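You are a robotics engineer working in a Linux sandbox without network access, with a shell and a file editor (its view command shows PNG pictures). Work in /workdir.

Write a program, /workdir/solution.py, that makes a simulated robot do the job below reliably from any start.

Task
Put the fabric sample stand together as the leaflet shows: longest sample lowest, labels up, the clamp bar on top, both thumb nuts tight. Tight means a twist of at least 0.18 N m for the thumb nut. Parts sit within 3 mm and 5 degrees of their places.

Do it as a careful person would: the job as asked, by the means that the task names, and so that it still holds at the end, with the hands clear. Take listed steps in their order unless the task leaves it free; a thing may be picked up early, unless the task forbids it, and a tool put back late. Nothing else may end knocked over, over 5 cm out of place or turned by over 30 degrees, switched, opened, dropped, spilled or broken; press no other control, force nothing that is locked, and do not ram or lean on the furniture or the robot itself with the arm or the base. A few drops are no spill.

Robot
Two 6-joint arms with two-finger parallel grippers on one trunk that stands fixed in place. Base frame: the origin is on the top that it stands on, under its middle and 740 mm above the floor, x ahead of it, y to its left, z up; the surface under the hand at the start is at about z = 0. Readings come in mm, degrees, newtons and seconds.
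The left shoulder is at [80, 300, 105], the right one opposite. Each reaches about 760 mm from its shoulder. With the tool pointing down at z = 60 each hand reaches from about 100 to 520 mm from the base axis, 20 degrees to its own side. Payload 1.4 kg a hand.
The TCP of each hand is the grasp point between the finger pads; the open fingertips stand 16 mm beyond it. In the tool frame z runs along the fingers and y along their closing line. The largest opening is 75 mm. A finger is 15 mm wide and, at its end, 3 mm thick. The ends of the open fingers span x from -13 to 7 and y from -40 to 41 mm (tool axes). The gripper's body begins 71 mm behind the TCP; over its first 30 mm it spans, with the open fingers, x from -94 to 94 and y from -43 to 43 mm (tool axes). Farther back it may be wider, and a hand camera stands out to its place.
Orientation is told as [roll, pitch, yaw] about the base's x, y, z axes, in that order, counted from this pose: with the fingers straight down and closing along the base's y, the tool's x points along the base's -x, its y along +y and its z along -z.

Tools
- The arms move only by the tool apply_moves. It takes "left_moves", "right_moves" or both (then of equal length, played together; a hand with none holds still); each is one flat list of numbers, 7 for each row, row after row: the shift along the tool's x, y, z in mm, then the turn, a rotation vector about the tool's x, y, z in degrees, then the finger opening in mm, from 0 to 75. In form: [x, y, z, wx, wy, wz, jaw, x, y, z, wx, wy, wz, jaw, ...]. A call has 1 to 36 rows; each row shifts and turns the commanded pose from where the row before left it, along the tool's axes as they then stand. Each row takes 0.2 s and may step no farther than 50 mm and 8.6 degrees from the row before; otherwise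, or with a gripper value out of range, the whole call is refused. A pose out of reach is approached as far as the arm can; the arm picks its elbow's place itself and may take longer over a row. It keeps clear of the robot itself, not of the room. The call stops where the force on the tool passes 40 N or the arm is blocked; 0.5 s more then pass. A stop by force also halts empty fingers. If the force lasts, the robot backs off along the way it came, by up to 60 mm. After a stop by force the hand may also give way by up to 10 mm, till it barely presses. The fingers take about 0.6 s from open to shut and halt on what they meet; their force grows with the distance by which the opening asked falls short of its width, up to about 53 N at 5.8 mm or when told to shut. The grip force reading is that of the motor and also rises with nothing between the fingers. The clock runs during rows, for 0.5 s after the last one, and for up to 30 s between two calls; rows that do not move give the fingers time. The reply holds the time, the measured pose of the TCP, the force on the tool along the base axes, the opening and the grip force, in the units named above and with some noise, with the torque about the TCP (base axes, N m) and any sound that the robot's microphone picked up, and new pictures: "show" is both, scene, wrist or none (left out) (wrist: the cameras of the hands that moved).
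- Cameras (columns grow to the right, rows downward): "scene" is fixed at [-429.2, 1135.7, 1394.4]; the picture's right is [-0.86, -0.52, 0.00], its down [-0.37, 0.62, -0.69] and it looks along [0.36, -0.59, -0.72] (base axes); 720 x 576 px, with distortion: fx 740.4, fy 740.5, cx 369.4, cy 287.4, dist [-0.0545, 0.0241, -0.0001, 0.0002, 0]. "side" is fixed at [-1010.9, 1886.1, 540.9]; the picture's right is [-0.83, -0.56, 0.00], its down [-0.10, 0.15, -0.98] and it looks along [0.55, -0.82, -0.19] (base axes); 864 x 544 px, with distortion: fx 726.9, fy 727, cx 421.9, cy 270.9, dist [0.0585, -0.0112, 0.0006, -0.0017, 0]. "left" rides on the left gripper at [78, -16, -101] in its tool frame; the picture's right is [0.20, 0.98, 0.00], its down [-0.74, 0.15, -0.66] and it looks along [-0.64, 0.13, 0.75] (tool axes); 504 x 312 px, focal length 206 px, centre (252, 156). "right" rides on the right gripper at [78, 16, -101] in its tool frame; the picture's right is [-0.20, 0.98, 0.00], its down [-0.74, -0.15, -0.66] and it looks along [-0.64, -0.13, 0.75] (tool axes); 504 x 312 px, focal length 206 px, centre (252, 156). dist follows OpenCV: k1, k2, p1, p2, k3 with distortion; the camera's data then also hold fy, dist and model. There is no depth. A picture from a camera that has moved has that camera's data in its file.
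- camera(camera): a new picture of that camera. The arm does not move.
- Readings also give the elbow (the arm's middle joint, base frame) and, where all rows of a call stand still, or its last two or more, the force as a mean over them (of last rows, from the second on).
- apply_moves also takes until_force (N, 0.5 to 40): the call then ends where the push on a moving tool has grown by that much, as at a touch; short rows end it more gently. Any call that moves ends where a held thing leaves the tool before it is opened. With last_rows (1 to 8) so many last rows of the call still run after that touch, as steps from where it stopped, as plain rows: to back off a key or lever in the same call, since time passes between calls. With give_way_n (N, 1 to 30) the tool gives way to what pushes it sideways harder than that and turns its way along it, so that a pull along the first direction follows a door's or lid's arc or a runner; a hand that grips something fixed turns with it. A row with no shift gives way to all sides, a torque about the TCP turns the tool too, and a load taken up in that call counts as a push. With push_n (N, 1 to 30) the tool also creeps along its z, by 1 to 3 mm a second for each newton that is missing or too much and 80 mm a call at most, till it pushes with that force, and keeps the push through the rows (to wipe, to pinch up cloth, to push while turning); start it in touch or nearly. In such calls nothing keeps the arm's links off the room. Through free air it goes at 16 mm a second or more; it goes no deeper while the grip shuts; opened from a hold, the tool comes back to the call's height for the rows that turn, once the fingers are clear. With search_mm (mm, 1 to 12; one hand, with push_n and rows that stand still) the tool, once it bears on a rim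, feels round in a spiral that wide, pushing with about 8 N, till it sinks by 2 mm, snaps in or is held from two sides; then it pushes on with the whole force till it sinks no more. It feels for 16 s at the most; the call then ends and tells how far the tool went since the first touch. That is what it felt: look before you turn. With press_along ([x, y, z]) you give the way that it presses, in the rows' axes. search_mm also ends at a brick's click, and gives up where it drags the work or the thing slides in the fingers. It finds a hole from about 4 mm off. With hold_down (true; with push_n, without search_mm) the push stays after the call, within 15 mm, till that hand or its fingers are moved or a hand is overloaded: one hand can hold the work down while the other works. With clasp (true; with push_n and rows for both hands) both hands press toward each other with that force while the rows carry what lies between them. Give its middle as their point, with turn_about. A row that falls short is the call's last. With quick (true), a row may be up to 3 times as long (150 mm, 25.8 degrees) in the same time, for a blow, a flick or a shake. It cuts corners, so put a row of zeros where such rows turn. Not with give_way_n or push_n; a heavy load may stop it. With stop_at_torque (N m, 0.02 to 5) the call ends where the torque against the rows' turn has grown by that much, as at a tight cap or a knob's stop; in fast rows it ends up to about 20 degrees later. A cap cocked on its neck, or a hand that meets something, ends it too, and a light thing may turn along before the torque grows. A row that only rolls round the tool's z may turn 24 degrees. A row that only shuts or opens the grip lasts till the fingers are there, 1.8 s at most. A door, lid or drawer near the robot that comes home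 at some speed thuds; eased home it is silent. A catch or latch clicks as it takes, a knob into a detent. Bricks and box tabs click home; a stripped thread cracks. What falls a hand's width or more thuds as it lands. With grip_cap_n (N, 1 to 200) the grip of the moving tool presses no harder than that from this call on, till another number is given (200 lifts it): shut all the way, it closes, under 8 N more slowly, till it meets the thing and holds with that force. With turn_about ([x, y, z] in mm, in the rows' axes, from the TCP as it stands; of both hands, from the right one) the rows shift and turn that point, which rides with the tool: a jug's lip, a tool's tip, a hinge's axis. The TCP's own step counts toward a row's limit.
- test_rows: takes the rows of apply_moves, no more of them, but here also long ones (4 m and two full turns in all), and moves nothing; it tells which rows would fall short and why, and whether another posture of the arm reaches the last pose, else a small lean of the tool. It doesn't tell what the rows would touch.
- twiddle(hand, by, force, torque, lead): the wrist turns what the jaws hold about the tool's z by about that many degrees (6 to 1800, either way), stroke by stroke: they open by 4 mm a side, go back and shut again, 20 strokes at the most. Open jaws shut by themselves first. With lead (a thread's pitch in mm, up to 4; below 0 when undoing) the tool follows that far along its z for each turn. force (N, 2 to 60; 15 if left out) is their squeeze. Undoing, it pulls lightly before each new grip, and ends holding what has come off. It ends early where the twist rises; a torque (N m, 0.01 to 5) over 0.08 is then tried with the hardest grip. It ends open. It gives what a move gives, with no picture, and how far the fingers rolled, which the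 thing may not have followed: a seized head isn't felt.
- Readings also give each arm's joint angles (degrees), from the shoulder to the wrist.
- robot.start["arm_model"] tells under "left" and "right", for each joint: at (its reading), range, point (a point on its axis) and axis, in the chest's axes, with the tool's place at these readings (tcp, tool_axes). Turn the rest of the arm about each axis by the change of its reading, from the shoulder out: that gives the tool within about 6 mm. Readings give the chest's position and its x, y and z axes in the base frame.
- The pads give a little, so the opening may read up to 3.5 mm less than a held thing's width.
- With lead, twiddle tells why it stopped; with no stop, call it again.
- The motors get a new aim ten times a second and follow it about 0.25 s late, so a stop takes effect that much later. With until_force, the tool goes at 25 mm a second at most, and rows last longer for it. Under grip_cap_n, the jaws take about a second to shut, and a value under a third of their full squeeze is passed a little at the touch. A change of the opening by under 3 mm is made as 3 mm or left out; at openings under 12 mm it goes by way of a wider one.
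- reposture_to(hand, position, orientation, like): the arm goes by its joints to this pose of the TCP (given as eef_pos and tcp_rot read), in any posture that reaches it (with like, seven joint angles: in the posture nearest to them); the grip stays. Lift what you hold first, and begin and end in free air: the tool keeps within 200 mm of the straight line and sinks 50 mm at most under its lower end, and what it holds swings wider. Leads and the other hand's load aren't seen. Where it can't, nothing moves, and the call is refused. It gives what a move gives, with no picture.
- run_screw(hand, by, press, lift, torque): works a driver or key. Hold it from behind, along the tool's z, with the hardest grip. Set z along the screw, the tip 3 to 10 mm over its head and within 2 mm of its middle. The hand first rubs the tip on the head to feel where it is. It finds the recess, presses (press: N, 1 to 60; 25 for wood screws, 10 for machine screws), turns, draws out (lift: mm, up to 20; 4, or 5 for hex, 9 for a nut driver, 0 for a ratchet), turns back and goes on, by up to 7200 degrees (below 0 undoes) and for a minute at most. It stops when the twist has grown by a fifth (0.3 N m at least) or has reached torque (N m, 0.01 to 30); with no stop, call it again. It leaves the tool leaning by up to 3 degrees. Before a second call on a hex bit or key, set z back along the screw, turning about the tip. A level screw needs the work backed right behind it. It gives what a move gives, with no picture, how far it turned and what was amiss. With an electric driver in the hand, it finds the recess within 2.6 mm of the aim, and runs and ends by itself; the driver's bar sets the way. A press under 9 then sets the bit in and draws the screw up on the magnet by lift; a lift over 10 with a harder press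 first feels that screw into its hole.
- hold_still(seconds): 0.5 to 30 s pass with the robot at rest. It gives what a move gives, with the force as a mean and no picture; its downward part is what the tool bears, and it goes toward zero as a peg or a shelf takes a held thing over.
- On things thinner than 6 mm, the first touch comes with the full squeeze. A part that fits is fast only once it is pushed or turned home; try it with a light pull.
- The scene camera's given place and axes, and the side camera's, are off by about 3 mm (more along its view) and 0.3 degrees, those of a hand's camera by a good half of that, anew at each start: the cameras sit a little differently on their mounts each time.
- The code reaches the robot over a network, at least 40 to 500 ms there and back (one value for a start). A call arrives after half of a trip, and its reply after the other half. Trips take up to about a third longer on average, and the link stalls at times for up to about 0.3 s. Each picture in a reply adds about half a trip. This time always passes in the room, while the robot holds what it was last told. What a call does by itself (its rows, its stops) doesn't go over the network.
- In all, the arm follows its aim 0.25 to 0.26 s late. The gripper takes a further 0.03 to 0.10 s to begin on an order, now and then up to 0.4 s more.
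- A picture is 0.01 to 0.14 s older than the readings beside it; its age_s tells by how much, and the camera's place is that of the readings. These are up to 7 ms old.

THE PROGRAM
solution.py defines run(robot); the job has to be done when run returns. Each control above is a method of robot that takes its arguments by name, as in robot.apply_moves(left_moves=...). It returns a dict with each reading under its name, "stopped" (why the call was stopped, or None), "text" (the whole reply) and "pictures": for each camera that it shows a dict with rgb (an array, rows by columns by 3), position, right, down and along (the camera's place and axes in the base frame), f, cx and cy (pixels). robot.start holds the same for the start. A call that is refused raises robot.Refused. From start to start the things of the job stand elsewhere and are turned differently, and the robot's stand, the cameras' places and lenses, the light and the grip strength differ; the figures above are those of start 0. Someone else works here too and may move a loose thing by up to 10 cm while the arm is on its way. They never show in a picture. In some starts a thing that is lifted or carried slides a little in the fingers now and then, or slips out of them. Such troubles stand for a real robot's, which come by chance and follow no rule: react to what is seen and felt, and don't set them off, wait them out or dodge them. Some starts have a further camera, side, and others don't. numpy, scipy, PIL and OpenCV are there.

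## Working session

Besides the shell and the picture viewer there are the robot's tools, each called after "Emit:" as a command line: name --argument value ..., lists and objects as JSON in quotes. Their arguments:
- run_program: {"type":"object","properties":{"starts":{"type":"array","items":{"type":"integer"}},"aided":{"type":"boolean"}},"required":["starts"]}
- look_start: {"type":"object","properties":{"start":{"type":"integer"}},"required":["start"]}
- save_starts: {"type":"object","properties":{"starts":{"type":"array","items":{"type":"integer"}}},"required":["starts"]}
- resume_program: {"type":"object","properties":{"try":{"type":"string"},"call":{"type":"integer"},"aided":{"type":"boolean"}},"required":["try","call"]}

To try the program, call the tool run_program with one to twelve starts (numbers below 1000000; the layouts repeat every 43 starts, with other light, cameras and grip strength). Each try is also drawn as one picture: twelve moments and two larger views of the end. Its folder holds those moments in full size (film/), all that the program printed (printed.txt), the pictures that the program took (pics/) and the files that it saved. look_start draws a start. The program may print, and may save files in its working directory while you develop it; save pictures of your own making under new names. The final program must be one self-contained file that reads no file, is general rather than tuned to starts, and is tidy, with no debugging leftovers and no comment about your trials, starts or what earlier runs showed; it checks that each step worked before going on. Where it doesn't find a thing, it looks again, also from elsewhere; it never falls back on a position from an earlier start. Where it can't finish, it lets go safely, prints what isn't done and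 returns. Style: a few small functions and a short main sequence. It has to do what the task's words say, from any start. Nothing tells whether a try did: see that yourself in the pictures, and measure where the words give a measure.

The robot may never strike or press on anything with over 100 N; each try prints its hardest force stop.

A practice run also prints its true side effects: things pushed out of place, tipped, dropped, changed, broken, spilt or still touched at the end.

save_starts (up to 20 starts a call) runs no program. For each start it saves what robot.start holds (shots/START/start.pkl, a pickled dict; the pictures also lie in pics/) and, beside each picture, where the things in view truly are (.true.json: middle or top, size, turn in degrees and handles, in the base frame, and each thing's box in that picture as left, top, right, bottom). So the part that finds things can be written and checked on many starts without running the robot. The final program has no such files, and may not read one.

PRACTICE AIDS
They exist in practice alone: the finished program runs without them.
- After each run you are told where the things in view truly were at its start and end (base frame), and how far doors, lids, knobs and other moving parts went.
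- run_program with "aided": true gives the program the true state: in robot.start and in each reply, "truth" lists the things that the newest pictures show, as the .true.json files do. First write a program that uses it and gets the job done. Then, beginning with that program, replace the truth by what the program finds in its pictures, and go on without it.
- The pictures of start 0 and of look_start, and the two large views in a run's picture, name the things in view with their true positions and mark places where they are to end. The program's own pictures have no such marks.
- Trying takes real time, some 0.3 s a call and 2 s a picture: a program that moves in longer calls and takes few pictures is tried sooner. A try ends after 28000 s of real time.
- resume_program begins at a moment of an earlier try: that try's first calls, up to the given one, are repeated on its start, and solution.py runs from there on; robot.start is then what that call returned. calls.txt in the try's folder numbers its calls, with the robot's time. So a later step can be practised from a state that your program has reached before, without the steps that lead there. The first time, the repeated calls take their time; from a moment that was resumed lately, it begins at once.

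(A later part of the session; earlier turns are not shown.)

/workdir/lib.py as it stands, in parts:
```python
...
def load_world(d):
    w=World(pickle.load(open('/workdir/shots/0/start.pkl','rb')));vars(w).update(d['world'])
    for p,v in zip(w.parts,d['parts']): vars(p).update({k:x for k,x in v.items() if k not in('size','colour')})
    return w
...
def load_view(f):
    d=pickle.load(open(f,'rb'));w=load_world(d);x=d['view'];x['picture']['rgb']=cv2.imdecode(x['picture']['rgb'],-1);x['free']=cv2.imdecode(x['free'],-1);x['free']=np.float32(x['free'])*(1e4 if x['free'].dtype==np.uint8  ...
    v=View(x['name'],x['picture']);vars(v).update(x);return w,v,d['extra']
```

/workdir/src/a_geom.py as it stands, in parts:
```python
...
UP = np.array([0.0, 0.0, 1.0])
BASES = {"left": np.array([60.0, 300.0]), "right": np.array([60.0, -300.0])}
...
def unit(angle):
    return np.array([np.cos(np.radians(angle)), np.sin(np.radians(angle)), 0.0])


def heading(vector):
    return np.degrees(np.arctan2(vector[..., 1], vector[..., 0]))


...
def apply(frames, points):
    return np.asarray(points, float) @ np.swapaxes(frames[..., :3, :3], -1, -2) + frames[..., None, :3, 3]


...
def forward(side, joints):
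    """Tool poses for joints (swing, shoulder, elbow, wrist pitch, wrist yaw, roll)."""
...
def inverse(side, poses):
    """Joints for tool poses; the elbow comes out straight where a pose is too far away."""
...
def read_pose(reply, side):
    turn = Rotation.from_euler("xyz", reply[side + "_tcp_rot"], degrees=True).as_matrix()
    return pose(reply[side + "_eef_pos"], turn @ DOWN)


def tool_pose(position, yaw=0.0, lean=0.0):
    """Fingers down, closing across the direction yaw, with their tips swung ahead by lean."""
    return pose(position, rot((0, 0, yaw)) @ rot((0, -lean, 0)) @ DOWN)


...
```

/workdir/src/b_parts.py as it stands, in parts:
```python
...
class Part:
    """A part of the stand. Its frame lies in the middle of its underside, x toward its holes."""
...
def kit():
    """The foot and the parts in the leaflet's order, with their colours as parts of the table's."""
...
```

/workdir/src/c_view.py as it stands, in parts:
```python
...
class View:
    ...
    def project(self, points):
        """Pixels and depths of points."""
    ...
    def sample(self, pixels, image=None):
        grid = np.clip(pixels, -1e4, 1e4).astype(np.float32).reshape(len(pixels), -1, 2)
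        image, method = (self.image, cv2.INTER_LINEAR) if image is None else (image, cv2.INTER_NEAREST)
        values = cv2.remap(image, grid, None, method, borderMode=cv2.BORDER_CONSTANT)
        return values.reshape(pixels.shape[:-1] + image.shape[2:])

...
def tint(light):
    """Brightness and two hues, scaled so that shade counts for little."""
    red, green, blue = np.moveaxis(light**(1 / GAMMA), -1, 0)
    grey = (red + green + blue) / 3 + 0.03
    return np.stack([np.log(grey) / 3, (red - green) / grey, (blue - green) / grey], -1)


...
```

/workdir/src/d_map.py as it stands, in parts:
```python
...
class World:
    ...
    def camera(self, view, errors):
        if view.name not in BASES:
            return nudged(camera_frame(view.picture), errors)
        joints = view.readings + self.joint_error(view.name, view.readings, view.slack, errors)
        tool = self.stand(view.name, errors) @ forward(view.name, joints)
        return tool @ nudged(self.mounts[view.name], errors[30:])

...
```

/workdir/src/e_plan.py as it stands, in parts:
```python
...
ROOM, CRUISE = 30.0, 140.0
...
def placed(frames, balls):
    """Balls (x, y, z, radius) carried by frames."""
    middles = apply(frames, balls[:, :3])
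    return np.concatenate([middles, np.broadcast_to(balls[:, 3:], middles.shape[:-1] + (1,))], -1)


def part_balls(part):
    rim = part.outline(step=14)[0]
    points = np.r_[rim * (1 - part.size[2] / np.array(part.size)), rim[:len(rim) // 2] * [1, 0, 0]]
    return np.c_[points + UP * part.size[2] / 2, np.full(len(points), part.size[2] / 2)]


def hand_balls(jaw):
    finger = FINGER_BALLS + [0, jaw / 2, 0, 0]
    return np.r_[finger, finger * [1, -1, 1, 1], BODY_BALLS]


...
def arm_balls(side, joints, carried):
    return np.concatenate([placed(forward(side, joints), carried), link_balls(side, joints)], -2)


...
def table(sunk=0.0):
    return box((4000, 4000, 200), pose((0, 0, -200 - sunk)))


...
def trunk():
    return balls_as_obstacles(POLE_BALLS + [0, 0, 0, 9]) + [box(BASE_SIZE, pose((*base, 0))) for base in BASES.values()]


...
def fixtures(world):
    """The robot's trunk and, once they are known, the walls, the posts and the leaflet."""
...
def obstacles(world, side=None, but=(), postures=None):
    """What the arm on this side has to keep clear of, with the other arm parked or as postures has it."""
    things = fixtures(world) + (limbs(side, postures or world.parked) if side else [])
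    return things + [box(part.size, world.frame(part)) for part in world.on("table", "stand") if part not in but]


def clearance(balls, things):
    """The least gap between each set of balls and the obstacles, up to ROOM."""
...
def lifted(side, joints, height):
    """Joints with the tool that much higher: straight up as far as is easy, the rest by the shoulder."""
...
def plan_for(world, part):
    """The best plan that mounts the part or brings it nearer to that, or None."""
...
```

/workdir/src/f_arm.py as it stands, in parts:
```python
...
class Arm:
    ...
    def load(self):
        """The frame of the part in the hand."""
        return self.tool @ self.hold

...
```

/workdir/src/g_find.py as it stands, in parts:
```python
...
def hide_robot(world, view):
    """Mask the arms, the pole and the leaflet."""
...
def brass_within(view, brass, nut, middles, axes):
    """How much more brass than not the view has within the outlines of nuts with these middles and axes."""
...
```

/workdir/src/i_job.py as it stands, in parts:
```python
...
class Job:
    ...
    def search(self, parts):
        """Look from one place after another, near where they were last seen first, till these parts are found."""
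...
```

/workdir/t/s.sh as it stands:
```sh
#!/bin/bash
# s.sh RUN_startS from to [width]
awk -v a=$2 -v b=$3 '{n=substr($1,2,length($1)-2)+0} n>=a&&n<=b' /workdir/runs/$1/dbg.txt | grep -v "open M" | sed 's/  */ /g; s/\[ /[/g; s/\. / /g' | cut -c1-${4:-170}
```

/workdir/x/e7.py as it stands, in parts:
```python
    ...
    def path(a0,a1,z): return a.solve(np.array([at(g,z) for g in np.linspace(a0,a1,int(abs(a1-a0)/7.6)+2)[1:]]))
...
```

View /workdir/v/m.png

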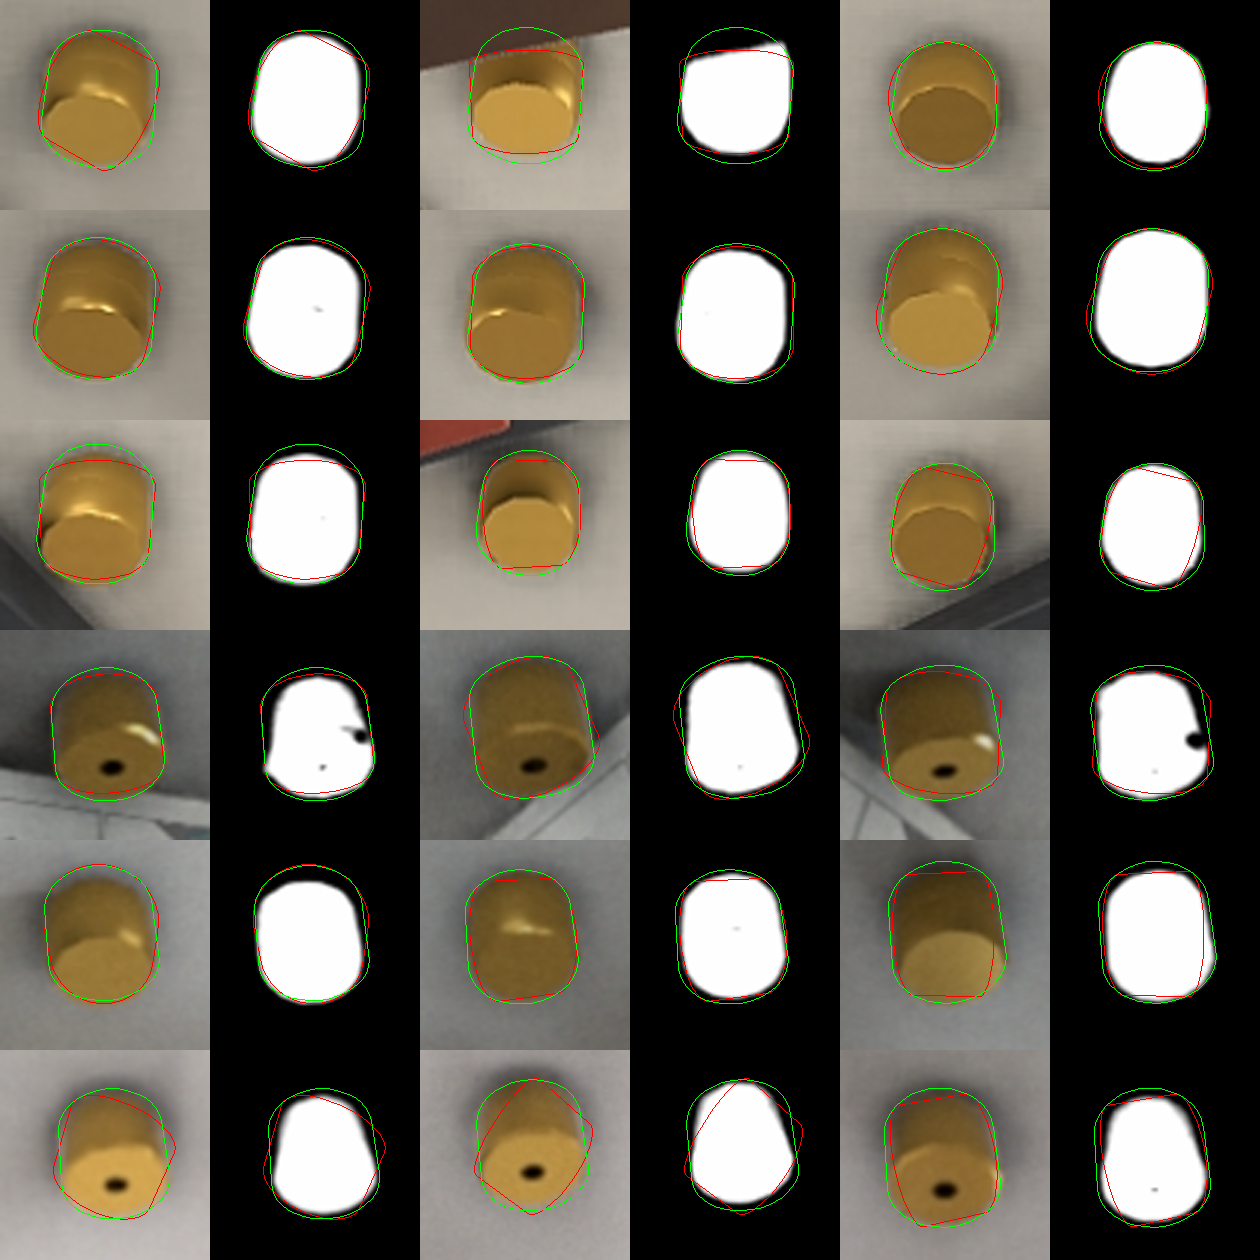

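```bash
cd /workdir; export OMP_NUM_THREADS=1 OPENBLAS_NUM_THREADS=1; cat > t/att3.py <<'E'
import sys;sys.path.insert(0,'/workdir');sys.path.insert(0,'/workdir/t')
from attset import *
C=pickle.load(open('/workdir/t/attset.pkl','rb'));nut=kit()[-1]
core=Part('n','nut',(float(sys.argv[1]),)*2+(float(sys.argv[2]),),None)
def att(views, nut, middle):
    brasses = [np.clip(-10 * tint(view.image)[..., 2] - 3.3, -1, 1) * (view.free > 9000) for view in views]
    axes = np.array([UP] + [unit(angle) for angle in range(0, 180, 10)])
    shifts, axis = np.array(list(product(range(-2, 3), repeat=3))), UP
    def scores(middles, axis):
        return np.array([brass_within(*pair, core, *np.broadcast_arrays(middles, axis)) for pair in zip(views, brasses)])
    for step in (8, 4, 2, 1, 0.5):
        middle = middle + step * shifts[scores(middle + step * shifts, axis).sum(0).argmax()]
    S=np.array([scores(middle+0.8*shifts,a).max(1).sum() for a in axes])
    axis=axes[S.argmax()]
    cl=[]
    face = shifts[shifts[:, 2] == 0] @ np.linalg.svd(axis[None])[2][::-1] * 2
    for view in views:
        facing = axis @ (view.camera[:3, 3] - middle) / norm(view.camera[:3, 3] - middle)
        light = view.sample(view.project(middle + np.sign(facing) * axis * nut.size[2] / 2 + face)[0]).sum(-1)
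        cl.append((round(float(facing),1),round(float(light.min() / (np.median(light)+1e-6)),2)))
    return middle,S[0],S[1:].max(),heading(axes[1+S[1:].argmax()]),cl
for c in C:
    V=[]
    for n in c[1]:
        w,v,_=load_view(f'{c[0]}/o{n:04d}.pkl');hide_robot(w,v);V.append(v)
    m,a,b,h,cl=att(V,nut,c[2]);t=c[3]
    print(c[0][-3:],c[1][-1],'tilt',t[2],'dz %.1f z %.1f'%(m[2]-t[0][2],m[2]),'up %.1f side %.1f'%(a,b),'OK ' if (a>b)==(t[2]!=90) else 'BAD','dh %d'%((h-t[1]+180)%180-90) if t[2]==90 else '',cl)
E
python3 t/att3.py 25 15.2
```

```text
352 346 tilt 0 dz -1.8 z 7.2 up 38.8 side 35.6 OK   [(0.7, 0.99), (0.7, 0.99), (0.8, 0.97)]
352 362 tilt 0 dz -0.7 z 8.3 up 44.4 side 40.9 OK   [(0.7, 0.98), (0.6, 0.98), (0.7, 0.98)]
352 382 tilt 90 dz -0.2 z 13.8 up 38.7 side 42.1 OK  dh 0 [(-0.5, 0.91), (-0.7, 0.99), (0.4, 0.05)]
352 395 tilt 90 dz -0.4 z 13.6 up 34.3 side 37.9 OK  dh 5 [(-0.2, 0.9), (-0.7, 0.98), (0.6, 0.01)]
352 412 tilt 90 dz -0.2 z 12.8 up 36.1 side 39.7 OK  dh 0 [(-0.5, 0.85), (-0.7, 0.98), (0.4, 0.04)]
352 430 tilt 0 dz -1.7 z 7.3 up 40.5 side 37.4 OK   [(0.7, 0.98), (0.7, 0.97), (0.7, 0.96)]
352 450 tilt 90 dz -2.2 z 11.8 up 25.0 side 30.1 OK  dh -6 [(-0.8, 0.04), (-0.4, 0.54), (-0.1, 0.9)]
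352 468 tilt 0 dz -1.2 z 7.8 up 45.5 side 41.4 OK   [(0.7, 0.98), (0.7, 0.99), (0.7, 0.99)]
352 486 tilt 0 dz -0.7 z 8.3 up 41.9 side 39.5 OK   [(0.7, 0.97), (0.7, 0.96), (0.7, 0.88)]
352 504 tilt 90 dz -1.2 z 12.8 up 30.4 side 35.7 OK  dh -5 [(0.8, 0.99), (0.2, 0.34), (0.2, 0.95)]
352 527 tilt 0 dz -1.3 z 7.7 up 41.4 side 38.3 OK   [(0.7, 0.96), (0.7, 0.96), (0.7, 0.97)]
352 547 tilt 90 dz -1.2 z 12.8 up 24.7 side 29.9 OK  dh -5 [(-0.7, 0.04), (-0.4, 0.52), (-0.1, 0.9)]
352 565 tilt 0 dz -1.2 z 7.8 up 45.1 side 41.3 OK   [(0.7, 0.98), (0.7, 0.99), (0.7, 0.99)]
352 588 tilt 0 dz -0.9 z 8.1 up 40.2 side 37.4 OK   [(0.7, 0.98), (0.7, 0.93), (0.7, 0.96)]
352 608 tilt 0 dz -1.1 z 7.9 up 40.3 side 36.6 OK   [(0.7, 0.97), (0.8, 0.97), (0.8, 0.98)]
354 301 tilt 40 dz -1.0 z 100.0 up -10.6 side -7.7 BAD  [(0.6, 0.67), (-0.1, 0.99), (0.9, 0.09)]
354 312 tilt 40 dz -2.3 z 98.7 up -10.6 side -7.7 BAD  [(0.6, 0.7), (-0.1, 0.98), (0.9, 0.49)]
354 336 tilt 40 dz -1.0 z 100.0 up -10.5 side -7.6 BAD  [(0.6, 0.77), (-0.0, 0.97), (0.9, 0.13)]
354 360 tilt 40 dz -2.7 z 98.3 up -10.6 side -7.6 BAD  [(0.6, 0.64), (-0.0, 0.98), (0.9, 0.67)]
354 384 tilt 40 dz 8.9 z 109.9 up 0.0 side 0.0 BAD  [(0.5, 0.64), (0.4, 0.77), (0.4, 0.57)]
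354 395 tilt 40 dz -2.4 z 98.6 up -10.5 side -7.6 BAD  [(0.6, 0.74), (-0.0, 0.98), (0.9, 0.31)]
354 419 tilt 40 dz -2.1 z 98.9 up -10.6 side -7.6 BAD  [(0.6, 0.6), (-0.0, 0.98), (0.9, 0.4)]
354 443 tilt 40 dz 1.3 z 102.3 up 21.8 side 22.7 BAD  [(0.3, 0.66), (0.8, 0.62), (-0.5, 0.95)]
354 461 tilt 0 dz -1.7 z 7.3 up 39.6 side 36.3 OK   [(0.7, 0.98), (0.7, 0.98), (0.8, 0.99)]
354 479 tilt 0 dz -1.2 z 7.8 up 28.0 side 25.8 OK   [(0.7, 0.98), (0.7, 0.97), (0.8, 0.95)]
354 497 tilt 0 dz -0.7 z 8.3 up 38.2 side 34.9 OK   [(0.7, 0.98), (0.7, 0.98), (0.8, 0.97)]
354 515 tilt 0 dz -0.7 z 8.3 up 26.8 side 24.9 OK   [(0.7, 0.99), (0.7, 0.99), (0.8, 0.93)]
354 533 tilt 0 dz -1.2 z 7.8 up 39.0 side 35.7 OK   [(0.7, 0.98), (0.7, 0.98), (0.8, 0.96)]
354 551 tilt 0 dz -0.2 z 8.8 up 26.8 side 25.0 OK   [(0.7, 0.96), (0.7, 0.99), (0.8, 0.97)]
354 569 tilt 90 dz -0.7 z 13.3 up 23.8 side 30.0 OK  dh -5 [(0.7, 0.97), (0.2, 0.94), (-0.2, 0.55)]
358 330 tilt 0 dz -30.2 z -1.2 up -7.8 side -5.2 BAD  [(0.4, 0.0), (-0.3, 0.95), (0.0, 0.97)]
358 344 tilt 0 dz -32.2 z -3.2 up -7.4 side -4.8 BAD  [(0.4, 0.0), (-0.3, 0.96), (0.0, 0.97)]
358 358 tilt 0 dz 7.2 z 36.2 up -13.3 side -8.8 BAD  [(-0.0, 0.97), (-0.1, 0.59), (0.3, 0.79)]
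358 372 tilt 0 dz -29.2 z -0.2 up 1.1 side 1.6 BAD  [(0.3, 0.0), (-0.3, 0.74), (-0.0, 0.0)]
358 386 tilt 0 dz 4.6 z 33.6 up -13.2 side -8.8 BAD  [(-0.0, 0.96), (-0.1, 0.52), (0.3, 0.84)]
358 400 tilt 0 dz -29.6 z -0.6 up -3.3 side -1.4 BAD  [(0.3, 0.0), (-0.3, 0.58), (-0.0, 0.0)]
358 414 tilt 0 dz -29.2 z -0.2 up -7.5 side -5.1 BAD  [(0.4, 0.0), (-0.3, 0.92), (0.0, 0.89)]
358 428 tilt 0 dz 2.2 z 31.2 up -12.9 side -8.2 BAD  [(0.3, 0.05), (-0.3, 0.65), (0.0, 0.92)]
358 442 tilt 0 dz -29.7 z -0.7 up -7.5 side -5.0 BAD  [(0.4, 0.0), (-0.3, 0.89), (0.1, 0.98)]
358 456 tilt 0 dz -0.1 z 28.9 up -13.2 side -8.4 BAD  [(0.3, 0.15), (-0.4, 0.61), (0.0, 0.93)]
358 470 tilt 0 dz -30.0 z -1.0 up -7.3 side -5.0 BAD  [(0.4, 0.0), (-0.3, 0.91), (0.1, 0.98)]
358 484 tilt 0 dz -32.8 z -3.8 up -6.9 side -4.1 BAD  [(0.4, 0.0), (-0.3, 0.96), (0.0, 0.98)]
358 498 tilt 0 dz -29.4 z -0.4 up 0.2 side 0.9 BAD  [(0.4, 0.0), (-0.4, 0.5), (0.1, 0.0)]
361 496 tilt 180 dz -0.2 z 8.8 up 35.2 side 34.0 OK   [(0.7, 0.04), (0.6, 0.04), (0.6, 0.06)]
361 514 tilt 90 dz -0.2 z 12.8 up 23.0 side 30.0 OK  dh 1 [(0.7, 0.01), (0.1, 0.79), (0.3, 0.55)]
361 534 tilt 0 dz -1.2 z 7.8 up 41.2 side 38.1 OK   [(0.7, 0.96), (0.7, 0.97), (0.7, 0.95)]
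361 554 tilt 0 dz -0.7 z 8.3 up 39.5 side 37.3 OK   [(0.7, 0.97), (0.7, 0.97), (0.7, 0.98)]
361 572 tilt 0 dz -1.7 z 7.3 up 37.6 side 35.3 OK   [(0.6, 0.94), (0.7, 0.95), (0.7, 0.92)]
361 590 tilt 90 dz -0.7 z 13.3 up 26.7 side 33.3 OK  dh 5 [(0.7, 0.96), (0.4, 0.97), (-0.1, 0.76)]
361 608 tilt 0 dz -1.2 z 7.8 up 40.9 side 37.7 OK   [(0.7, 0.95), (0.7, 0.96), (0.7, 0.87)]
361 626 tilt 0 dz -0.2 z 8.8 up 37.8 side 35.8 OK   [(0.7, 0.95), (0.7, 0.96), (0.7, 0.96)]
361 644 tilt 90 dz -2.2 z 11.8 up 25.0 side 31.7 OK  dh 0 [(-0.7, 0.96), (-0.1, 0.45), (-0.2, 0.81)]
361 662 tilt 0 dz -1.2 z 7.8 up 41.1 side 38.0 OK   [(0.7, 0.96), (0.7, 0.97), (0.7, 0.95)]
361 680 tilt 0 dz -1.7 z 7.3 up 38.2 side 35.8 OK   [(0.6, 0.98), (0.7, 0.97), (0.7, 0.93)]
361 698 tilt 90 dz -0.7 z 13.3 up 27.8 side 34.1 OK  dh 5 [(0.7, 0.98), (0.4, 0.95), (-0.1, 0.64)]
361 716 tilt 0 dz -0.7 z 8.3 up 41.0 side 37.9 OK   [(0.7, 0.97), (0.7, 0.95), (0.7, 0.86)]
361 734 tilt 90 dz -0.7 z 13.3 up 27.2 side 33.8 OK  dh 6 [(0.7, 0.97), (-0.1, 0.86), (0.4, 0.91)]
361 752 tilt 0 dz -0.7 z 8.3 up 41.0 side 37.8 OK   [(0.7, 0.96), (0.7, 0.95), (0.7, 0.92)]
369 364 tilt 180 dz 0.2 z 9.2 up 30.1 side 29.9 OK   [(0.7, 0.04), (0.7, 0.03), (0.7, 0.03)]
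369 384 tilt 180 dz -0.7 z 8.3 up 25.8 side 27.4 BAD  [(-0.2, 0.65), (0.7, 0.93), (-0.5, 0.26)]
369 402 tilt 180 dz -0.2 z 8.8 up 36.8 side 35.5 OK   [(0.7, 0.01), (0.7, 0.0), (0.8, 0.01)]
369 418 tilt 180 dz 0.3 z 9.3 up 32.7 side 31.9 OK   [(0.6, 0.02), (0.7, 0.0), (0.8, 0.01)]
369 436 tilt 180 dz -0.2 z 8.8 up 32.6 side 32.9 BAD  [(-0.4, 0.38), (0.7, 0.87), (-0.5, 0.5)]
369 452 tilt 180 dz -0.7 z 8.3 up 34.2 side 33.0 OK   [(0.7, 0.07), (0.7, 0.05), (0.7, 0.01)]
369 472 tilt 90 dz -0.2 z 12.8 up 21.2 side 29.3 OK  dh 5 [(-0.8, 0.96), (-0.1, 0.47), (-0.0, 0.45)]
369 490 tilt 0 dz -0.7 z 8.3 up 41.8 side 38.6 OK   [(0.7, 0.99), (0.7, 0.98), (0.7, 0.98)]
369 508 tilt 0 dz -1.2 z 7.8 up 34.0 side 33.8 OK   [(0.7, 0.98), (0.7, 0.95), (0.8, 0.93)]
369 524 tilt 0 dz -1.2 z 7.8 up 38.4 side 35.7 OK   [(0.7, 0.98), (0.7, 0.98), (0.7, 0.95)]
369 544 tilt 90 dz -1.7 z 11.3 up 19.6 side 26.9 OK  dh 5 [(-0.8, 0.04), (-0.1, 0.76), (-0.1, 0.5)]
369 564 tilt 0 dz -1.2 z 7.8 up 37.1 side 34.6 OK   [(0.6, 0.99), (0.7, 0.96), (0.8, 0.91)]
369 584 tilt 90 dz -2.2 z 11.8 up 20.6 side 28.0 OK  dh 4 [(-0.8, 0.04), (-0.1, 0.7), (-0.0, 0.42)]
369 604 tilt 0 dz -31.7 z -22.7 up -28.3 side -23.2 BAD  [(-0.7, 0.96), (-0.0, 0.97), (-0.4, 0.99)]
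369 619 tilt 0 dz -1.1 z 7.9 up 26.8 side 26.0 OK   [(0.7, 0.99), (0.7, 0.93), (0.8, 0.98)]
```

```bash
cd /workdir; export OMP_NUM_THREADS=1 OPENBLAS_NUM_THREADS=1; cat t/slips.py; cat > t/slips2.py <<'E'
import pickle,glob,re,os,sys
for d in sorted(glob.glob('/workdir/runs/0[23]*_start*')):
    if not os.path.exists(d+'/dbg.txt') or 'left the tool' not in open(d+'/dbg.txt').read(): continue
    if not os.path.exists(d+'/log.pkl'): continue
    L=pickle.load(open(d+'/log.pkl','rb'));lines=open(d+'/dbg.txt').read().split('\n');byn={e.get('n'):e for e in L}
    g=None;name=None;grips=0
    for l in lines:
        m=re.match(r'\[(\d+)\] (.*)',l)
        if not m: continue
        n=int(m[1])
        if m[2].startswith('PLAN'): name=m[2].split()[2]+m[2].split()[3][:3];taps=0
        if m[2].startswith('  grip'): g=n
        if m[2].startswith('  tap'): taps+=1
        if 'left the tool' in l and g:
            r=byn[n]['reply'];s='left' if 'left hand' in l else 'right'
            print(d[-12:],n,name,'calls',n-g,'dt %.0f'%(r['clock']-byn[g]['reply']['clock']),'taps',taps,'z',r[s+'_eef_pos'][2],re.search(r'row \d+',l)[0],'of',len(byn[n]['kw'].get(s+'_moves',[]))//7)
E
python3 t/slips2.py
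```

```text
import sys;sys.path.insert(0,'/workdir')
from lib import *
for f in sorted(glob.glob('runs/0[23]*/log.pkl')):
    if int(f[5:8])<27: continue
    L=pickle.load(open(f,'rb'));g=0
    for i,e in enumerate(L):
        r=e['reply']
        for side in BASES:
            if side+'_moves' in e.get('kw',{}):
                if e['kw'][side+'_moves'][-1]==0 and (i<2 or L[i-1]['reply'].get(side+'_width',0)>r[side+'_width']+8): g=r['clock']
                if 'left the tool' in (r['stopped'] or '') and r[side+'_width']<20: print(f[5:17],e['n'],'t',round(r['clock']-g,1),'tip',apply(read_pose(r,side),[[0,0,16]])[0].round(),r[side+'_width'])
s/027_start0 252 secondthu calls 4 dt 5 taps 3 z 112.6 row 3 of 3
s/027_start0 261 secondthu calls 5 dt 6 taps 3 z 112.5 row 3 of 3
s/027_start0 269 secondthu calls 4 dt 5 taps 3 z 116.4 row 3 of 3
s/027_start0 283 secondthu calls 1 dt 4 taps 3 z 113.1 row 15 of 15
s/027_start0 283 secondthu calls 1 dt 4 taps 3 z 113.1 row 15 of 15
s/027_start0 288 secondthu calls 1 dt 4 taps 3 z 112.9 row 15 of 15
s/027_start0 288 secondthu calls 1 dt 4 taps 3 z 112.9 row 15 of 15
027_start143 219 secondthu calls 5 dt 6 taps 9 z 110.1 row 3 of 3
027_start143 245 secondthu calls 4 dt 6 taps 9 z 112.6 row 3 of 3
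027_start143 255 secondthu calls 6 dt 8 taps 9 z 106.4 row 3 of 3
027_start147 142 secondthu calls 2 dt 2 taps 0 z 60.6 row 6 of 6
027_start147 158 secondthu calls 3 dt 4 taps 0 z 120.9 row 4 of 8
029_start222 162 yellowsam calls 3 dt 6 taps 0 z 131.6 row 14 of 14
031_start262 212 greysam calls 3 dt 6 taps 0 z 60.2 row 8 of 13
031_start284 137 greensam calls 3 dt 4 taps 0 z 150.1 row 4 of 19
031_start296 131 greensam calls 3 dt 4 taps 0 z 68.3 row 4 of 21
031_start296 271 beigesam calls 3 dt 4 taps 0 z 88.2 row 4 of 13
032_start296 41 navysam calls 11 dt 18 taps 1 z 104.5 row 5 of 5
033_start302 238 greysam calls 3 dt 6 taps 0 z 136.1 row 17 of 20
033_start302 314 firstthu calls 3 dt 5 taps 0 z 111.7 row 9 of 15
033_start302 334 firstthu calls 3 dt 5 taps 0 z 166.2 row 11 of 19
033_start327 115 navysam calls 2 dt 2 taps 0 z 52.1 row 7 of 7
033_start328 258 clampbar calls 2 dt 3 taps 0 z 55.4 row 6 of 6
034_start352 510 firstthu calls 2 dt 6 taps 0 z 129.4 row 17 of 22
034_start352 571 firstthu calls 2 dt 7 taps 0 z 57.6 row 21 of 21
034_start352 596 firstthu calls 2 dt 4 taps 0 z 141.8 row 5 of 24
034_start365 58 navysam calls 32 dt 57 taps 9 z 126.0 row 7 of 7
034_start365 795 greensam calls 3 dt 4 taps 0 z 212.6 row 5 of 20
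034_start381 28 navysam calls 2 dt 3 taps 0 z 53.1 row 7 of 7
034_start381 88 greensam calls 2 dt 3 taps 0 z 46.9 row 7 of 7
034_start381 121 greensam calls 3 dt 5 taps 0 z 162.6 row 5 of 20
034_start381 137 greensam calls 3 dt 5 taps 0 z 162.9 row 4 of 20
```

```bash
cd /workdir; for s in 346 373 380 349; do echo == $s; grep -E "DROP|fell|TROUBLE|PLAN|REPLACE" runs/034_start$s/dbg.txt | sed 's/  */ /g; s/\[ /[/g; s/\. / /g; s/array//g' | cut -c1-170 | awk '/neither|isn.t where/{c++} c<3' | tail -12; done
```

```text
== 346
[72] PLAN t=252 teal sample [277.8 115.7 0 -4 ] ('mount', 'right', 0.7, ([30.1, 0 , 0 , 180 ]), 20, ([7.5, 0 , 27.8, 0 ]))
[82] DROP teal sample [371.1 -102.5 127.1 -1.3]
[83] fell [([371.0, -103.0, 4.0], -90.0, 0)]
[83] TROUBLE dropped teal 
[88] PLAN t=351 teal sample [369.2 -105.3 1.2 0.1] ('drag', 'right', 10.2, ([77.1, -9 , 9.5, -155.7]), 18, ([339.3, -108.3, 1.2, 0.1]))
[96] PLAN t=412 teal sample [357.2 -105.1 -2.7 -0.4] ('drag', 'right', 10.5, ([72.7, -11 , 8 , 116.9]), 15, ([327.4, -108.5, -2.7, -0.4]))
[104] PLAN t=466 teal sample [343.6 -105.4 -4 -0.6] ('drag', 'right', 10.8, ([76.4, 13 , 10.7, -151.3]), 33, ([314.1, -110.6, -4 , -0.6]))
[112] PLAN t=535 teal sample [324.8 -107.5 -1.5 -1 ] None
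[112] TROUBLE neither arm can get at the teal sample
[118] PLAN t=566 teal sample [330.2 -107.3 2.2 0 ] None
[118] TROUBLE neither arm can get at the teal sample
[123] PLAN t=603 teal sample [331.2 -106.7 0.9 -0.3] None
== 373
[112] PLAN t=462 yellow sample [337.1 50.5 -0 -17.4] ('mount', 'left', 0.2, ([6.3, 0 , 0 , 180 ]), 15, ([28.5, 0 , 43.8, 0 ]))
[133] PLAN t=522 red sample [222.9 436 0 21.4] ('mount', 'left', 0.4, ([6.5, 0 , 0 , 180 ]), 15, ([39 , 0 , 51.8, 0 ]))
[155] PLAN t=585 beige sample [479 -151.5 -0 50.4] ('lay', 'right', 2.8, ([0., 0., 0., 180.]), 8, ([390., -25., 0., 0.]))
[172] PLAN t=618 beige sample [388.9 -24.3 0 -0.4] ('mount', 'left', 0.3, ([0., 0., 0., 180.]), 15, ([49.5, 0 , 59.8, 0 ]))
[186] DROP beige sample [362.8 255.7 113.5 -1 ]
[187] fell [([363.0, 257.0, 4.0], -90.0, 0)]
[187] TROUBLE dropped beige
[192] PLAN t=692 beige sample [362.4 256.8 0.3 -0.1] None
[192] TROUBLE neither arm can get at the beige sample
[197] PLAN t=729 beige sample [362.2 256.6 0.2 0.2] None
[197] TROUBLE neither arm can get at the beige sample
[202] PLAN t=758 beige sample [362.1 256.9 0.5 0 ] None
== 380
[123] fell [([431.0, -137.0, 4.0], -87.0, 0)]
[123] TROUBLE dropped yello
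[128] PLAN t=480 yellow sample [426.4 -137.3 1.6 2.9] ('mount', 'right', 0.7, ([6.3, 0 , 0 , 180 ]), 24, ([28.5, 0 , 43.8, 0 ]))
[153] PLAN t=543 red sample [391.7 385.6 -0 -71.6] ('mount', 'left', 0.7, ([6.5, 0 , 0 , 180 ]), 20, ([39 , 0 , 51.8, 0 ]))
[169] DROP red sample [398.7 24.8 112.2 -1.9]
[170] fell [([413.0, 55.0, 44.0], -90.0, 61)]
[170] TROUBLE dropped red s
[175] PLAN t=626 red sample [410.4 45.4 18.2 -0.7] None
[175] TROUBLE neither arm can get at the red sample
[180] PLAN t=666 red sample [410.8 46.3 19.3 0.1] None
[180] TROUBLE neither arm can get at the red sample
[185] PLAN t=711 red sample [410.2 45 17.5 -1.2] None
== 349
[132] PLAN t=568 green sample [372.4 279.2 0.9 -7.3] ('mount', 'left', 0.2, ([18.4, 0 , 0 , 180 ]), 15, ([18 , 0 , 35.8, 0 ]))
[159] PLAN t=632 yellow sample [449.8 19.9 -0 -1.9] ('mount', 'left', 0.6, ([6.3, 0 , 0 , 180 ]), 15, ([28.5, 0 , 43.8, 0 ]))
[183] PLAN t=692 red sample [373.5 379.6 0 -8.8] ('mount', 'left', 0.2, ([6.5, 0 , 0 , 180 ]), 15, ([39 , 0 , 51.8, 0 ]))
[197] DROP red sample [400.8 125 104.4 -0.2]
[198] fell [([404.0, 136.0, 77.0], -89.0, 67)]
[198] TROUBLE dropped red s
[203] PLAN t=748 red sample [479.1 65.4 -3 171.5] ('lay', 'left', 6.2, ([-32.3, 0 , 0 , -0 ]), 28, ([240., -100., 0., -160.]))
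[207] TROUBLE the red sample isn't where it was
[212] REPLACE red sample [-7.8 -29.4 -20.8 -2.5 28.9 176.2]
[212] PLAN t=787 red sample [415.8 119.1 50.7 -0.3] ('mount', 'left', 0.8, ([6.5, 0 , 0 , 180 ]), 15, ([39 , 0 , 51.8, 0 ]))
[216] TROUBLE the red sample isn't where it was
[221] PLAN t=850 red sample [480 65 -2.4 171.6] ('drag', 'right', 10.7, ([67.4, 5.7, 11.1, 65.6]), 42, ([396.6, -21.4, -2.4, 171.6]))
```

```bash
cd /workdir; export OMP_NUM_THREADS=1 OPENBLAS_NUM_THREADS=1; t/s.sh 034_start381 341 366 200; ls runs/034_start381/ck03[3-6]*; python3 - <<'E'
import sys;sys.path.insert(0,'/workdir')
from lib import *
L=pickle.load(open('runs/034_start381/log.pkl','rb'))
for e in L:
    if 341<=e.get('n',0)<=362:
        r=e['reply'];print(e['n'],e['name'],list(e['kw'])[:1],*[(s[0],inverse(s,read_pose(r,s)).round(),apply(read_pose(r,s),[[0,0,16]])[0].round(),r[s+'_width']) for s in BASES if s+'_eef_pos' in r],[t['centre']+[t['tilt']] for t in r.get('truth',[]) if 'nut' in t['name']])
E
```

```text
[341] PLAN t=1044 first thumb nut [125.7 240.9 0 -0.1] ('turn', 'left', 11.5, array([-1.9, 0.5, 6.1, 165.1]), 42, array([284.7, -78.1, 25.5, 30 ]))
[345] grip 26.0 52.8 tip [121.5 242.1 15.5] F [1.1, -2.1, 10.0] M [-0.37, -1.13, -0.32]
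[346] TROUBLE the left arm has no free way
[350] obs left dcam 1.5 0.2 foot | lost 
[352] let go [162.8 225 7.5 0 ] [162.8 225 7.5 0 ] [([544.0, 92.0, 9.0], -90.0, 0), ([165.0, 226.0, 9.0], -11.0, 0)]
[358] obs right dcam 0.7 0.1 firs | lost 
[358] TROUBLE the right arm has no free way
[362] obs right dcam 0.4 0.0 firs | lost 
[362] TROUBLE the right arm has no free way
[366] obs right dcam 0.0 0.0 firs? | lost 
[366] TROUBLE the right arm has no free way
runs/034_start381/ck0341.pkl
runs/034_start381/ck0354.pkl
runs/034_start381/ck0360.pkl
runs/034_start381/ck0364.pkl
runs/034_start381/ck0368.pkl
341 apply_moves ['left_moves'] ('l', array([-40.,  32.,  64.,  66.,  15.,  35.]), array([425.,  23., 113.]), 69.8) ('r', array([-41., -20., 118.,  60.,   3.,   4.]), array([ 242., -448.,  122.]), 69.8) [[544.0, 92.0, 9.0, 0], [127.0, 241.0, 9.0, 0]]
342 apply_moves ['left_moves'] ('l', array([-24.,   0., 127.,  78.,  -6.,   4.]), array([144., 236.,  56.]), 45.0) ('r', array([-41., -20., 118.,  60.,   3.,   4.]), array([ 242., -448.,  122.]), 69.8) [[544.0, 92.0, 9.0, 0], [127.0, 241.0, 9.0, 0]]
343 apply_moves ['left_moves'] ('l', array([-24.,  17., 127.,  79.,  -6.,   4.]), array([128., 246.,  36.]), 45.0) ('r', array([-41., -20., 118.,  60.,   3.,   4.]), array([ 242., -448.,  122.]), 69.8) [[544.0, 92.0, 9.0, 0], [127.0, 241.0, 9.0, 0]]
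344 apply_moves ['left_moves'] ('l', array([-24.,  21., 129.,  74.,  -6.,   5.]), array([125., 248.,  18.]), 44.6) ('r', array([-41., -20., 118.,  60.,   3.,   4.]), array([ 242., -448.,  122.]), 69.8) [[544.0, 92.0, 9.0, 0], [127.0, 241.0, 9.0, 0]]
345 apply_moves ['left_moves'] ('l', array([-24.,  21., 129.,  74.,  -6.,   5.]), array([125., 246.,  18.]), 26.0) ('r', array([-41., -20., 118.,  60.,   3.,   4.]), array([ 242., -448.,  122.]), 69.8) [[544.0, 92.0, 9.0, 0], [127.0, 242.0, 9.0, 0]]
346 apply_moves ['left_moves'] ('l', array([-24.,  -0., 128.,  78.,  -6.,   5.]), array([144., 239.,  55.]), 26.0) ('r', array([-41., -20., 118.,  60.,   3.,   4.]), array([ 242., -448.,  122.]), 69.8) [[544.0, 92.0, 9.0, 0], [147.0, 234.0, 49.0, 18]]
347 apply_moves ['left_moves'] ('l', array([-27., -44., 128.,  78.,  -4.,   9.]), array([149., 231., 126.]), 26.0) ('r', array([-41., -20., 118.,  60.,   3.,   4.]), array([ 242., -448.,  122.]), 69.8) [[544.0, 92.0, 9.0, 0], [150.0, 227.0, 129.0, 62]]
348 reposture_to ['hand'] ('l', array([-27., -44., 128.,  78.,  -5.,   8.]), array([149., 230., 126.]), 26.0) ('r', array([-41., -20., 118.,  60.,   3.,   4.]), array([ 242., -448.,  122.]), 69.8) [[544.0, 92.0, 9.0, 0], [150.0, 227.0, 129.0, 62]]
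349 apply_moves ['left_moves'] ('l', array([-24.,  14., 118.,  79.,  -6.,   4.]), array([178., 223.,  47.]), 26.0) ('r', array([-41., -20., 118.,  60.,   3.,   4.]), array([ 242., -448.,  122.]), 69.8) [[544.0, 92.0, 9.0, 0], [181.0, 219.0, 40.0, 14]]
350 camera ['camera'] [[544.0, 92.0, 9.0, 0], [181.0, 219.0, 40.0, 14]]
351 apply_moves ['left_moves'] ('l', array([-24.,  27., 118.,  79.,  -6.,   4.]), array([163., 230.,  22.]), 26.0) ('r', array([-41., -20., 118.,  60.,   3.,   4.]), array([ 242., -448.,  122.]), 69.8) [[544.0, 92.0, 9.0, 0], [165.0, 226.0, 12.0, 0]]
352 apply_moves ['left_moves'] ('l', array([-24.,  28., 118.,  78.,  -6.,   4.]), array([163., 230.,  18.]), 26.0) ('r', array([-41., -20., 118.,  60.,   3.,   4.]), array([ 242., -448.,  122.]), 69.8) [[544.0, 92.0, 9.0, 0], [165.0, 226.0, 9.0, 0]]
353 apply_moves ['left_moves'] ('l', array([-24.,  28., 117.,  79.,  -8.,   3.]), array([162., 224.,  19.]), 46.2) ('r', array([-41., -20., 118.,  60.,   3.,   4.]), array([ 242., -448.,  122.]), 69.8) [[544.0, 92.0, 9.0, 0], [165.0, 226.0, 9.0, 0]]
354 apply_moves ['left_moves'] ('l', array([-24.,   9., 118.,  77.,  -8.,   3.]), array([183., 213.,  52.]), 46.8) ('r', array([-41., -20., 118.,  60.,   3.,   4.]), array([ 242., -448.,  122.]), 69.8) [[544.0, 92.0, 9.0, 0], [165.0, 226.0, 9.0, 0]]
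355 apply_moves ['left_moves'] ('l', array([ 50., -18., 119.,  63.,   1.,  -3.]), array([197., 472., 110.]), 46.8) ('r', array([-41., -20., 118.,  60.,   3.,   4.]), array([ 242., -448.,  122.]), 69.8) [[544.0, 92.0, 9.0, 0], [165.0, 226.0, 9.0, 0]]
356 reposture_to ['hand'] ('l', array([ 50., -18., 119.,  63.,   1.,  -3.]), array([197., 472., 110.]), 46.8) ('r', array([-41., -20., 118.,  60.,   3.,   4.]), array([ 242., -448.,  122.]), 69.8) [[544.0, 92.0, 9.0, 0], [165.0, 226.0, 9.0, 0]]
357 apply_moves ['right_moves'] ('l', array([ 50., -18., 119.,  63.,   1.,  -3.]), array([197., 473., 111.]), 46.8) ('r', array([76., 49., 49., 58., 24., 43.]), array([147., 241.,  67.]), 74.7) [[544.0, 92.0, 9.0, 0], [165.0, 226.0, 9.0, 0]]
358 camera ['camera'] [[544.0, 92.0, 9.0, 0], [165.0, 226.0, 9.0, 0]]
359 apply_moves ['right_moves'] ('l', array([ 50., -18., 119.,  63.,   1.,  -3.]), array([197., 473., 111.]), 46.8) ('r', array([76., 49., 37., 68., 24., 44.]), array([145., 239., 118.]), 74.7) [[544.0, 92.0, 9.0, 0], [165.0, 226.0, 9.0, 0]]
360 reposture_to ['hand'] ('l', array([ 50., -18., 119.,  63.,   1.,  -3.]), array([197., 473., 111.]), 46.8) ('r', array([76., 49., 37., 68., 24., 44.]), array([145., 239., 118.]), 74.7) [[544.0, 92.0, 9.0, 0], [165.0, 226.0, 9.0, 0]]
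361 apply_moves ['right_moves'] ('l', array([ 50., -18., 119.,  63.,   1.,  -3.]), array([197., 473., 111.]), 46.8) ('r', array([74., 35., 74., 32., 22., 26.]), array([159., 246.,  80.]), 74.7) [[544.0, 92.0, 9.0, 0], [165.0, 226.0, 9.0, 0]]
362 camera ['camera'] [[544.0, 92.0, 9.0, 0], [165.0, 226.0, 9.0, 0]]
```

```bash
cd /workdir; cp -r src src_bak_1600; cat t/ed.py; cat t/pl.py; cat t/why.py; cat t/turnpl.py
```

```text
def sub(f,a,b):
    f=name(f);s=open(f).read();assert s.count(a)==1,(f,a,s.count(a));open(f,'w').write(s.replace(a,b))
def between(f,a,b,new):
    f=name(f);s=open(f).read();i=s.index(a);j=s.index(b,i) if b else len(s);open(f,'w').write(s[:i]+new+s[j:])
def name(f):
    import glob
    return f if '/' in f else glob.glob(f'/workdir/src/{f}_*.py')[0]
import sys;sys.path.insert(0,'/workdir')
from lib import *
for s in map(int,sys.argv[1:]) if sys.argv[1:] else range(43):
    w=true_world(s);out=[];t0=time.time()
    for p in w.parts[1:]:
        o=''
        for k in range(4):
            pl=plan_for(w,p)
            if pl is None: o+='NONE'+str(np.int32(w.state[p.slot][[0,1,5]]).tolist());break
            o+=f'{pl.side[0]}{pl.cost:.1f}'+dict(mount='',lay='>',drag='~',turn='@')[pl.action]
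            if pl.action=='mount': break
            w.place(p,pl.target if pl.action!='turn' else pose(fingertips(pl.target)[:3,3]))
        w.place(p,w.frame(w.foot)@seats(w,p)[0],'stand');out.append(p.name[:2]+':'+o)
    print(s,int(w.state[w.foot.slot][1]),' '.join(out),round(time.time()-t0),flush=True)
import sys;sys.path.insert(0,'/workdir')
from lib import *
import lib
# why.py RUN_startS call partindex
w,v,_=load_view(f'runs/{sys.argv[1]}/o{int(sys.argv[2]):04d}.pkl');p=w.parts[int(sys.argv[3])];hide_robot(w,v)
print(p.name,p.where,w.state[p.slot],'doubt',w.doubt(v,p),'inview',p in w.in_view(v))
b=w.blockers(p);F=w.frame(p);print('prior',support(v,p,F,b),agreement(v,p,F[None],b))
s=w.state.copy(),w.covariance.copy();w.absorb(v,[p]);F=w.frame(p);print('fit',w.state[p.slot],support(v,p,F,b),agreement(v,p,F[None],b),len(match_holes(v,p,F,b)))
w.state,w.covariance=s;w.aim_view(v)
G=find(w,v,p,[]);print('find',G is not None and (G[:3,3],heading(G[:3,0]),agreement(v,p,G[None],[])))
print([q.name for q in observe(w,v)],w.state[p.slot])
import sys;sys.path.insert(0,'/workdir')
from lib import *
w=true_world(37)
for p in w.parts[1:9]: w.place(p,w.frame(w.foot)@seats(w,p)[0],'stand')
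def desc(T): return apply(T,[[0,0,16]])[0].round(),'z',T[:3,2].round(2),'y',T[:3,1].round(2)
n=w.parts[-1];t=time.time();pl=plan_for(w,n);print(pl.action,pl.side,round(pl.cost,1),desc(w.frame(n)@pl.grasp),inverse(pl.side,w.frame(n)@pl.grasp).round(),desc(pl.target),round(time.time()-t,1))
rng=np.random.default_rng(0)
for k in range(24):
    xy=rng.uniform([130,-550],[560,550]);n.axis=unit(rng.uniform(0,360)) if k%3 else -UP
    w.place(n,planar(*xy,0))
    if clearance(placed(w.frame(n),part_balls(n)),obstacles(w,but=[n]))<3: continue
    n.fallen=True;w.place(n,planar(*xy,0,5*(k%3>0)))
    pl=plan_for(w,n)
    if pl is None: print(xy.round(),n.axis.round(1),None);continue
    a=pl.target[:3,:3]@(w.frame(n)@pl.grasp)[:3,:3].T@n.axis
    print(xy.round(),n.axis.round(1),pl.action,pl.side,round(pl.cost,1),'after',round(np.degrees(np.arccos(a[2]))),inverse(pl.side,w.frame(n)@pl.grasp).round(),inverse(pl.side,pl.target).round())
```

```bash
cd /workdir; export OMP_NUM_THREADS=1 OPENBLAS_NUM_THREADS=1; cat > t/rt.py <<'E'
import sys;sys.path.insert(0,'/workdir')
from lib import *
def ck(d,n): return load_world(pickle.load(open(f'/workdir/runs/{d}/ck{n:04d}.pkl','rb')))
if __name__=='__main__':
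  w=ck('034_start381',341);n=w.parts[9];pl=plan_for(w,n)
  st=np.array([-24,0,128,78,-6,5.]);goal=lifted('left',inverse('left',pl.target),40)
  w.postures['right']=w.parked['right'];n.where='hand'
  car=np.r_[hand_balls(26),placed(inv(pl.grasp),part_balls(n))]
  th=obstacles(w,'left',postures=w.postures)+[table()]
  lv=lifted('left',st,CRUISE-forward('left',st)[2,3]);print(lv,goal)
  for a,b in((st,lv),(st,goal),(st,inverse('left',tool_pose((260,300,160),0,12))*[0,1,1,1,1,0]+st*[1,0,0,0,0,1])):
    J=np.linspace(a,b,12);B=arm_balls('left',J,car);G=np.array([clearance(B,[t]) for t in th]);print(G.min(0).round(),G.argmin(0))
  print(len(trunk()),len(fixtures(w)))
E
python3 t/rt.py
```

```text
[-24.  -45.6 128.   78.   -6.    5. ] [-74.21  46.07  62.92  77.76  27.07 -74.  ]
[ 15.  12.   7.   2.  -2.  -7. -11. -15. -19. -22. -24. -26.] [28 29 29 29 29 29 29 29 29 29 29 29]
[15. 30. 30. 30. 30. 30. 30. 19. -3. -8. 10. 30.] [28  0  0  0  0  0  0 51 50 50 50  0]
[15. 21. 24. 28. 30. 30. 30. 30. 30. 30. 30. 30.] [28 29 29 29  0  0  0  0  0  0  0  0]
22 28
```

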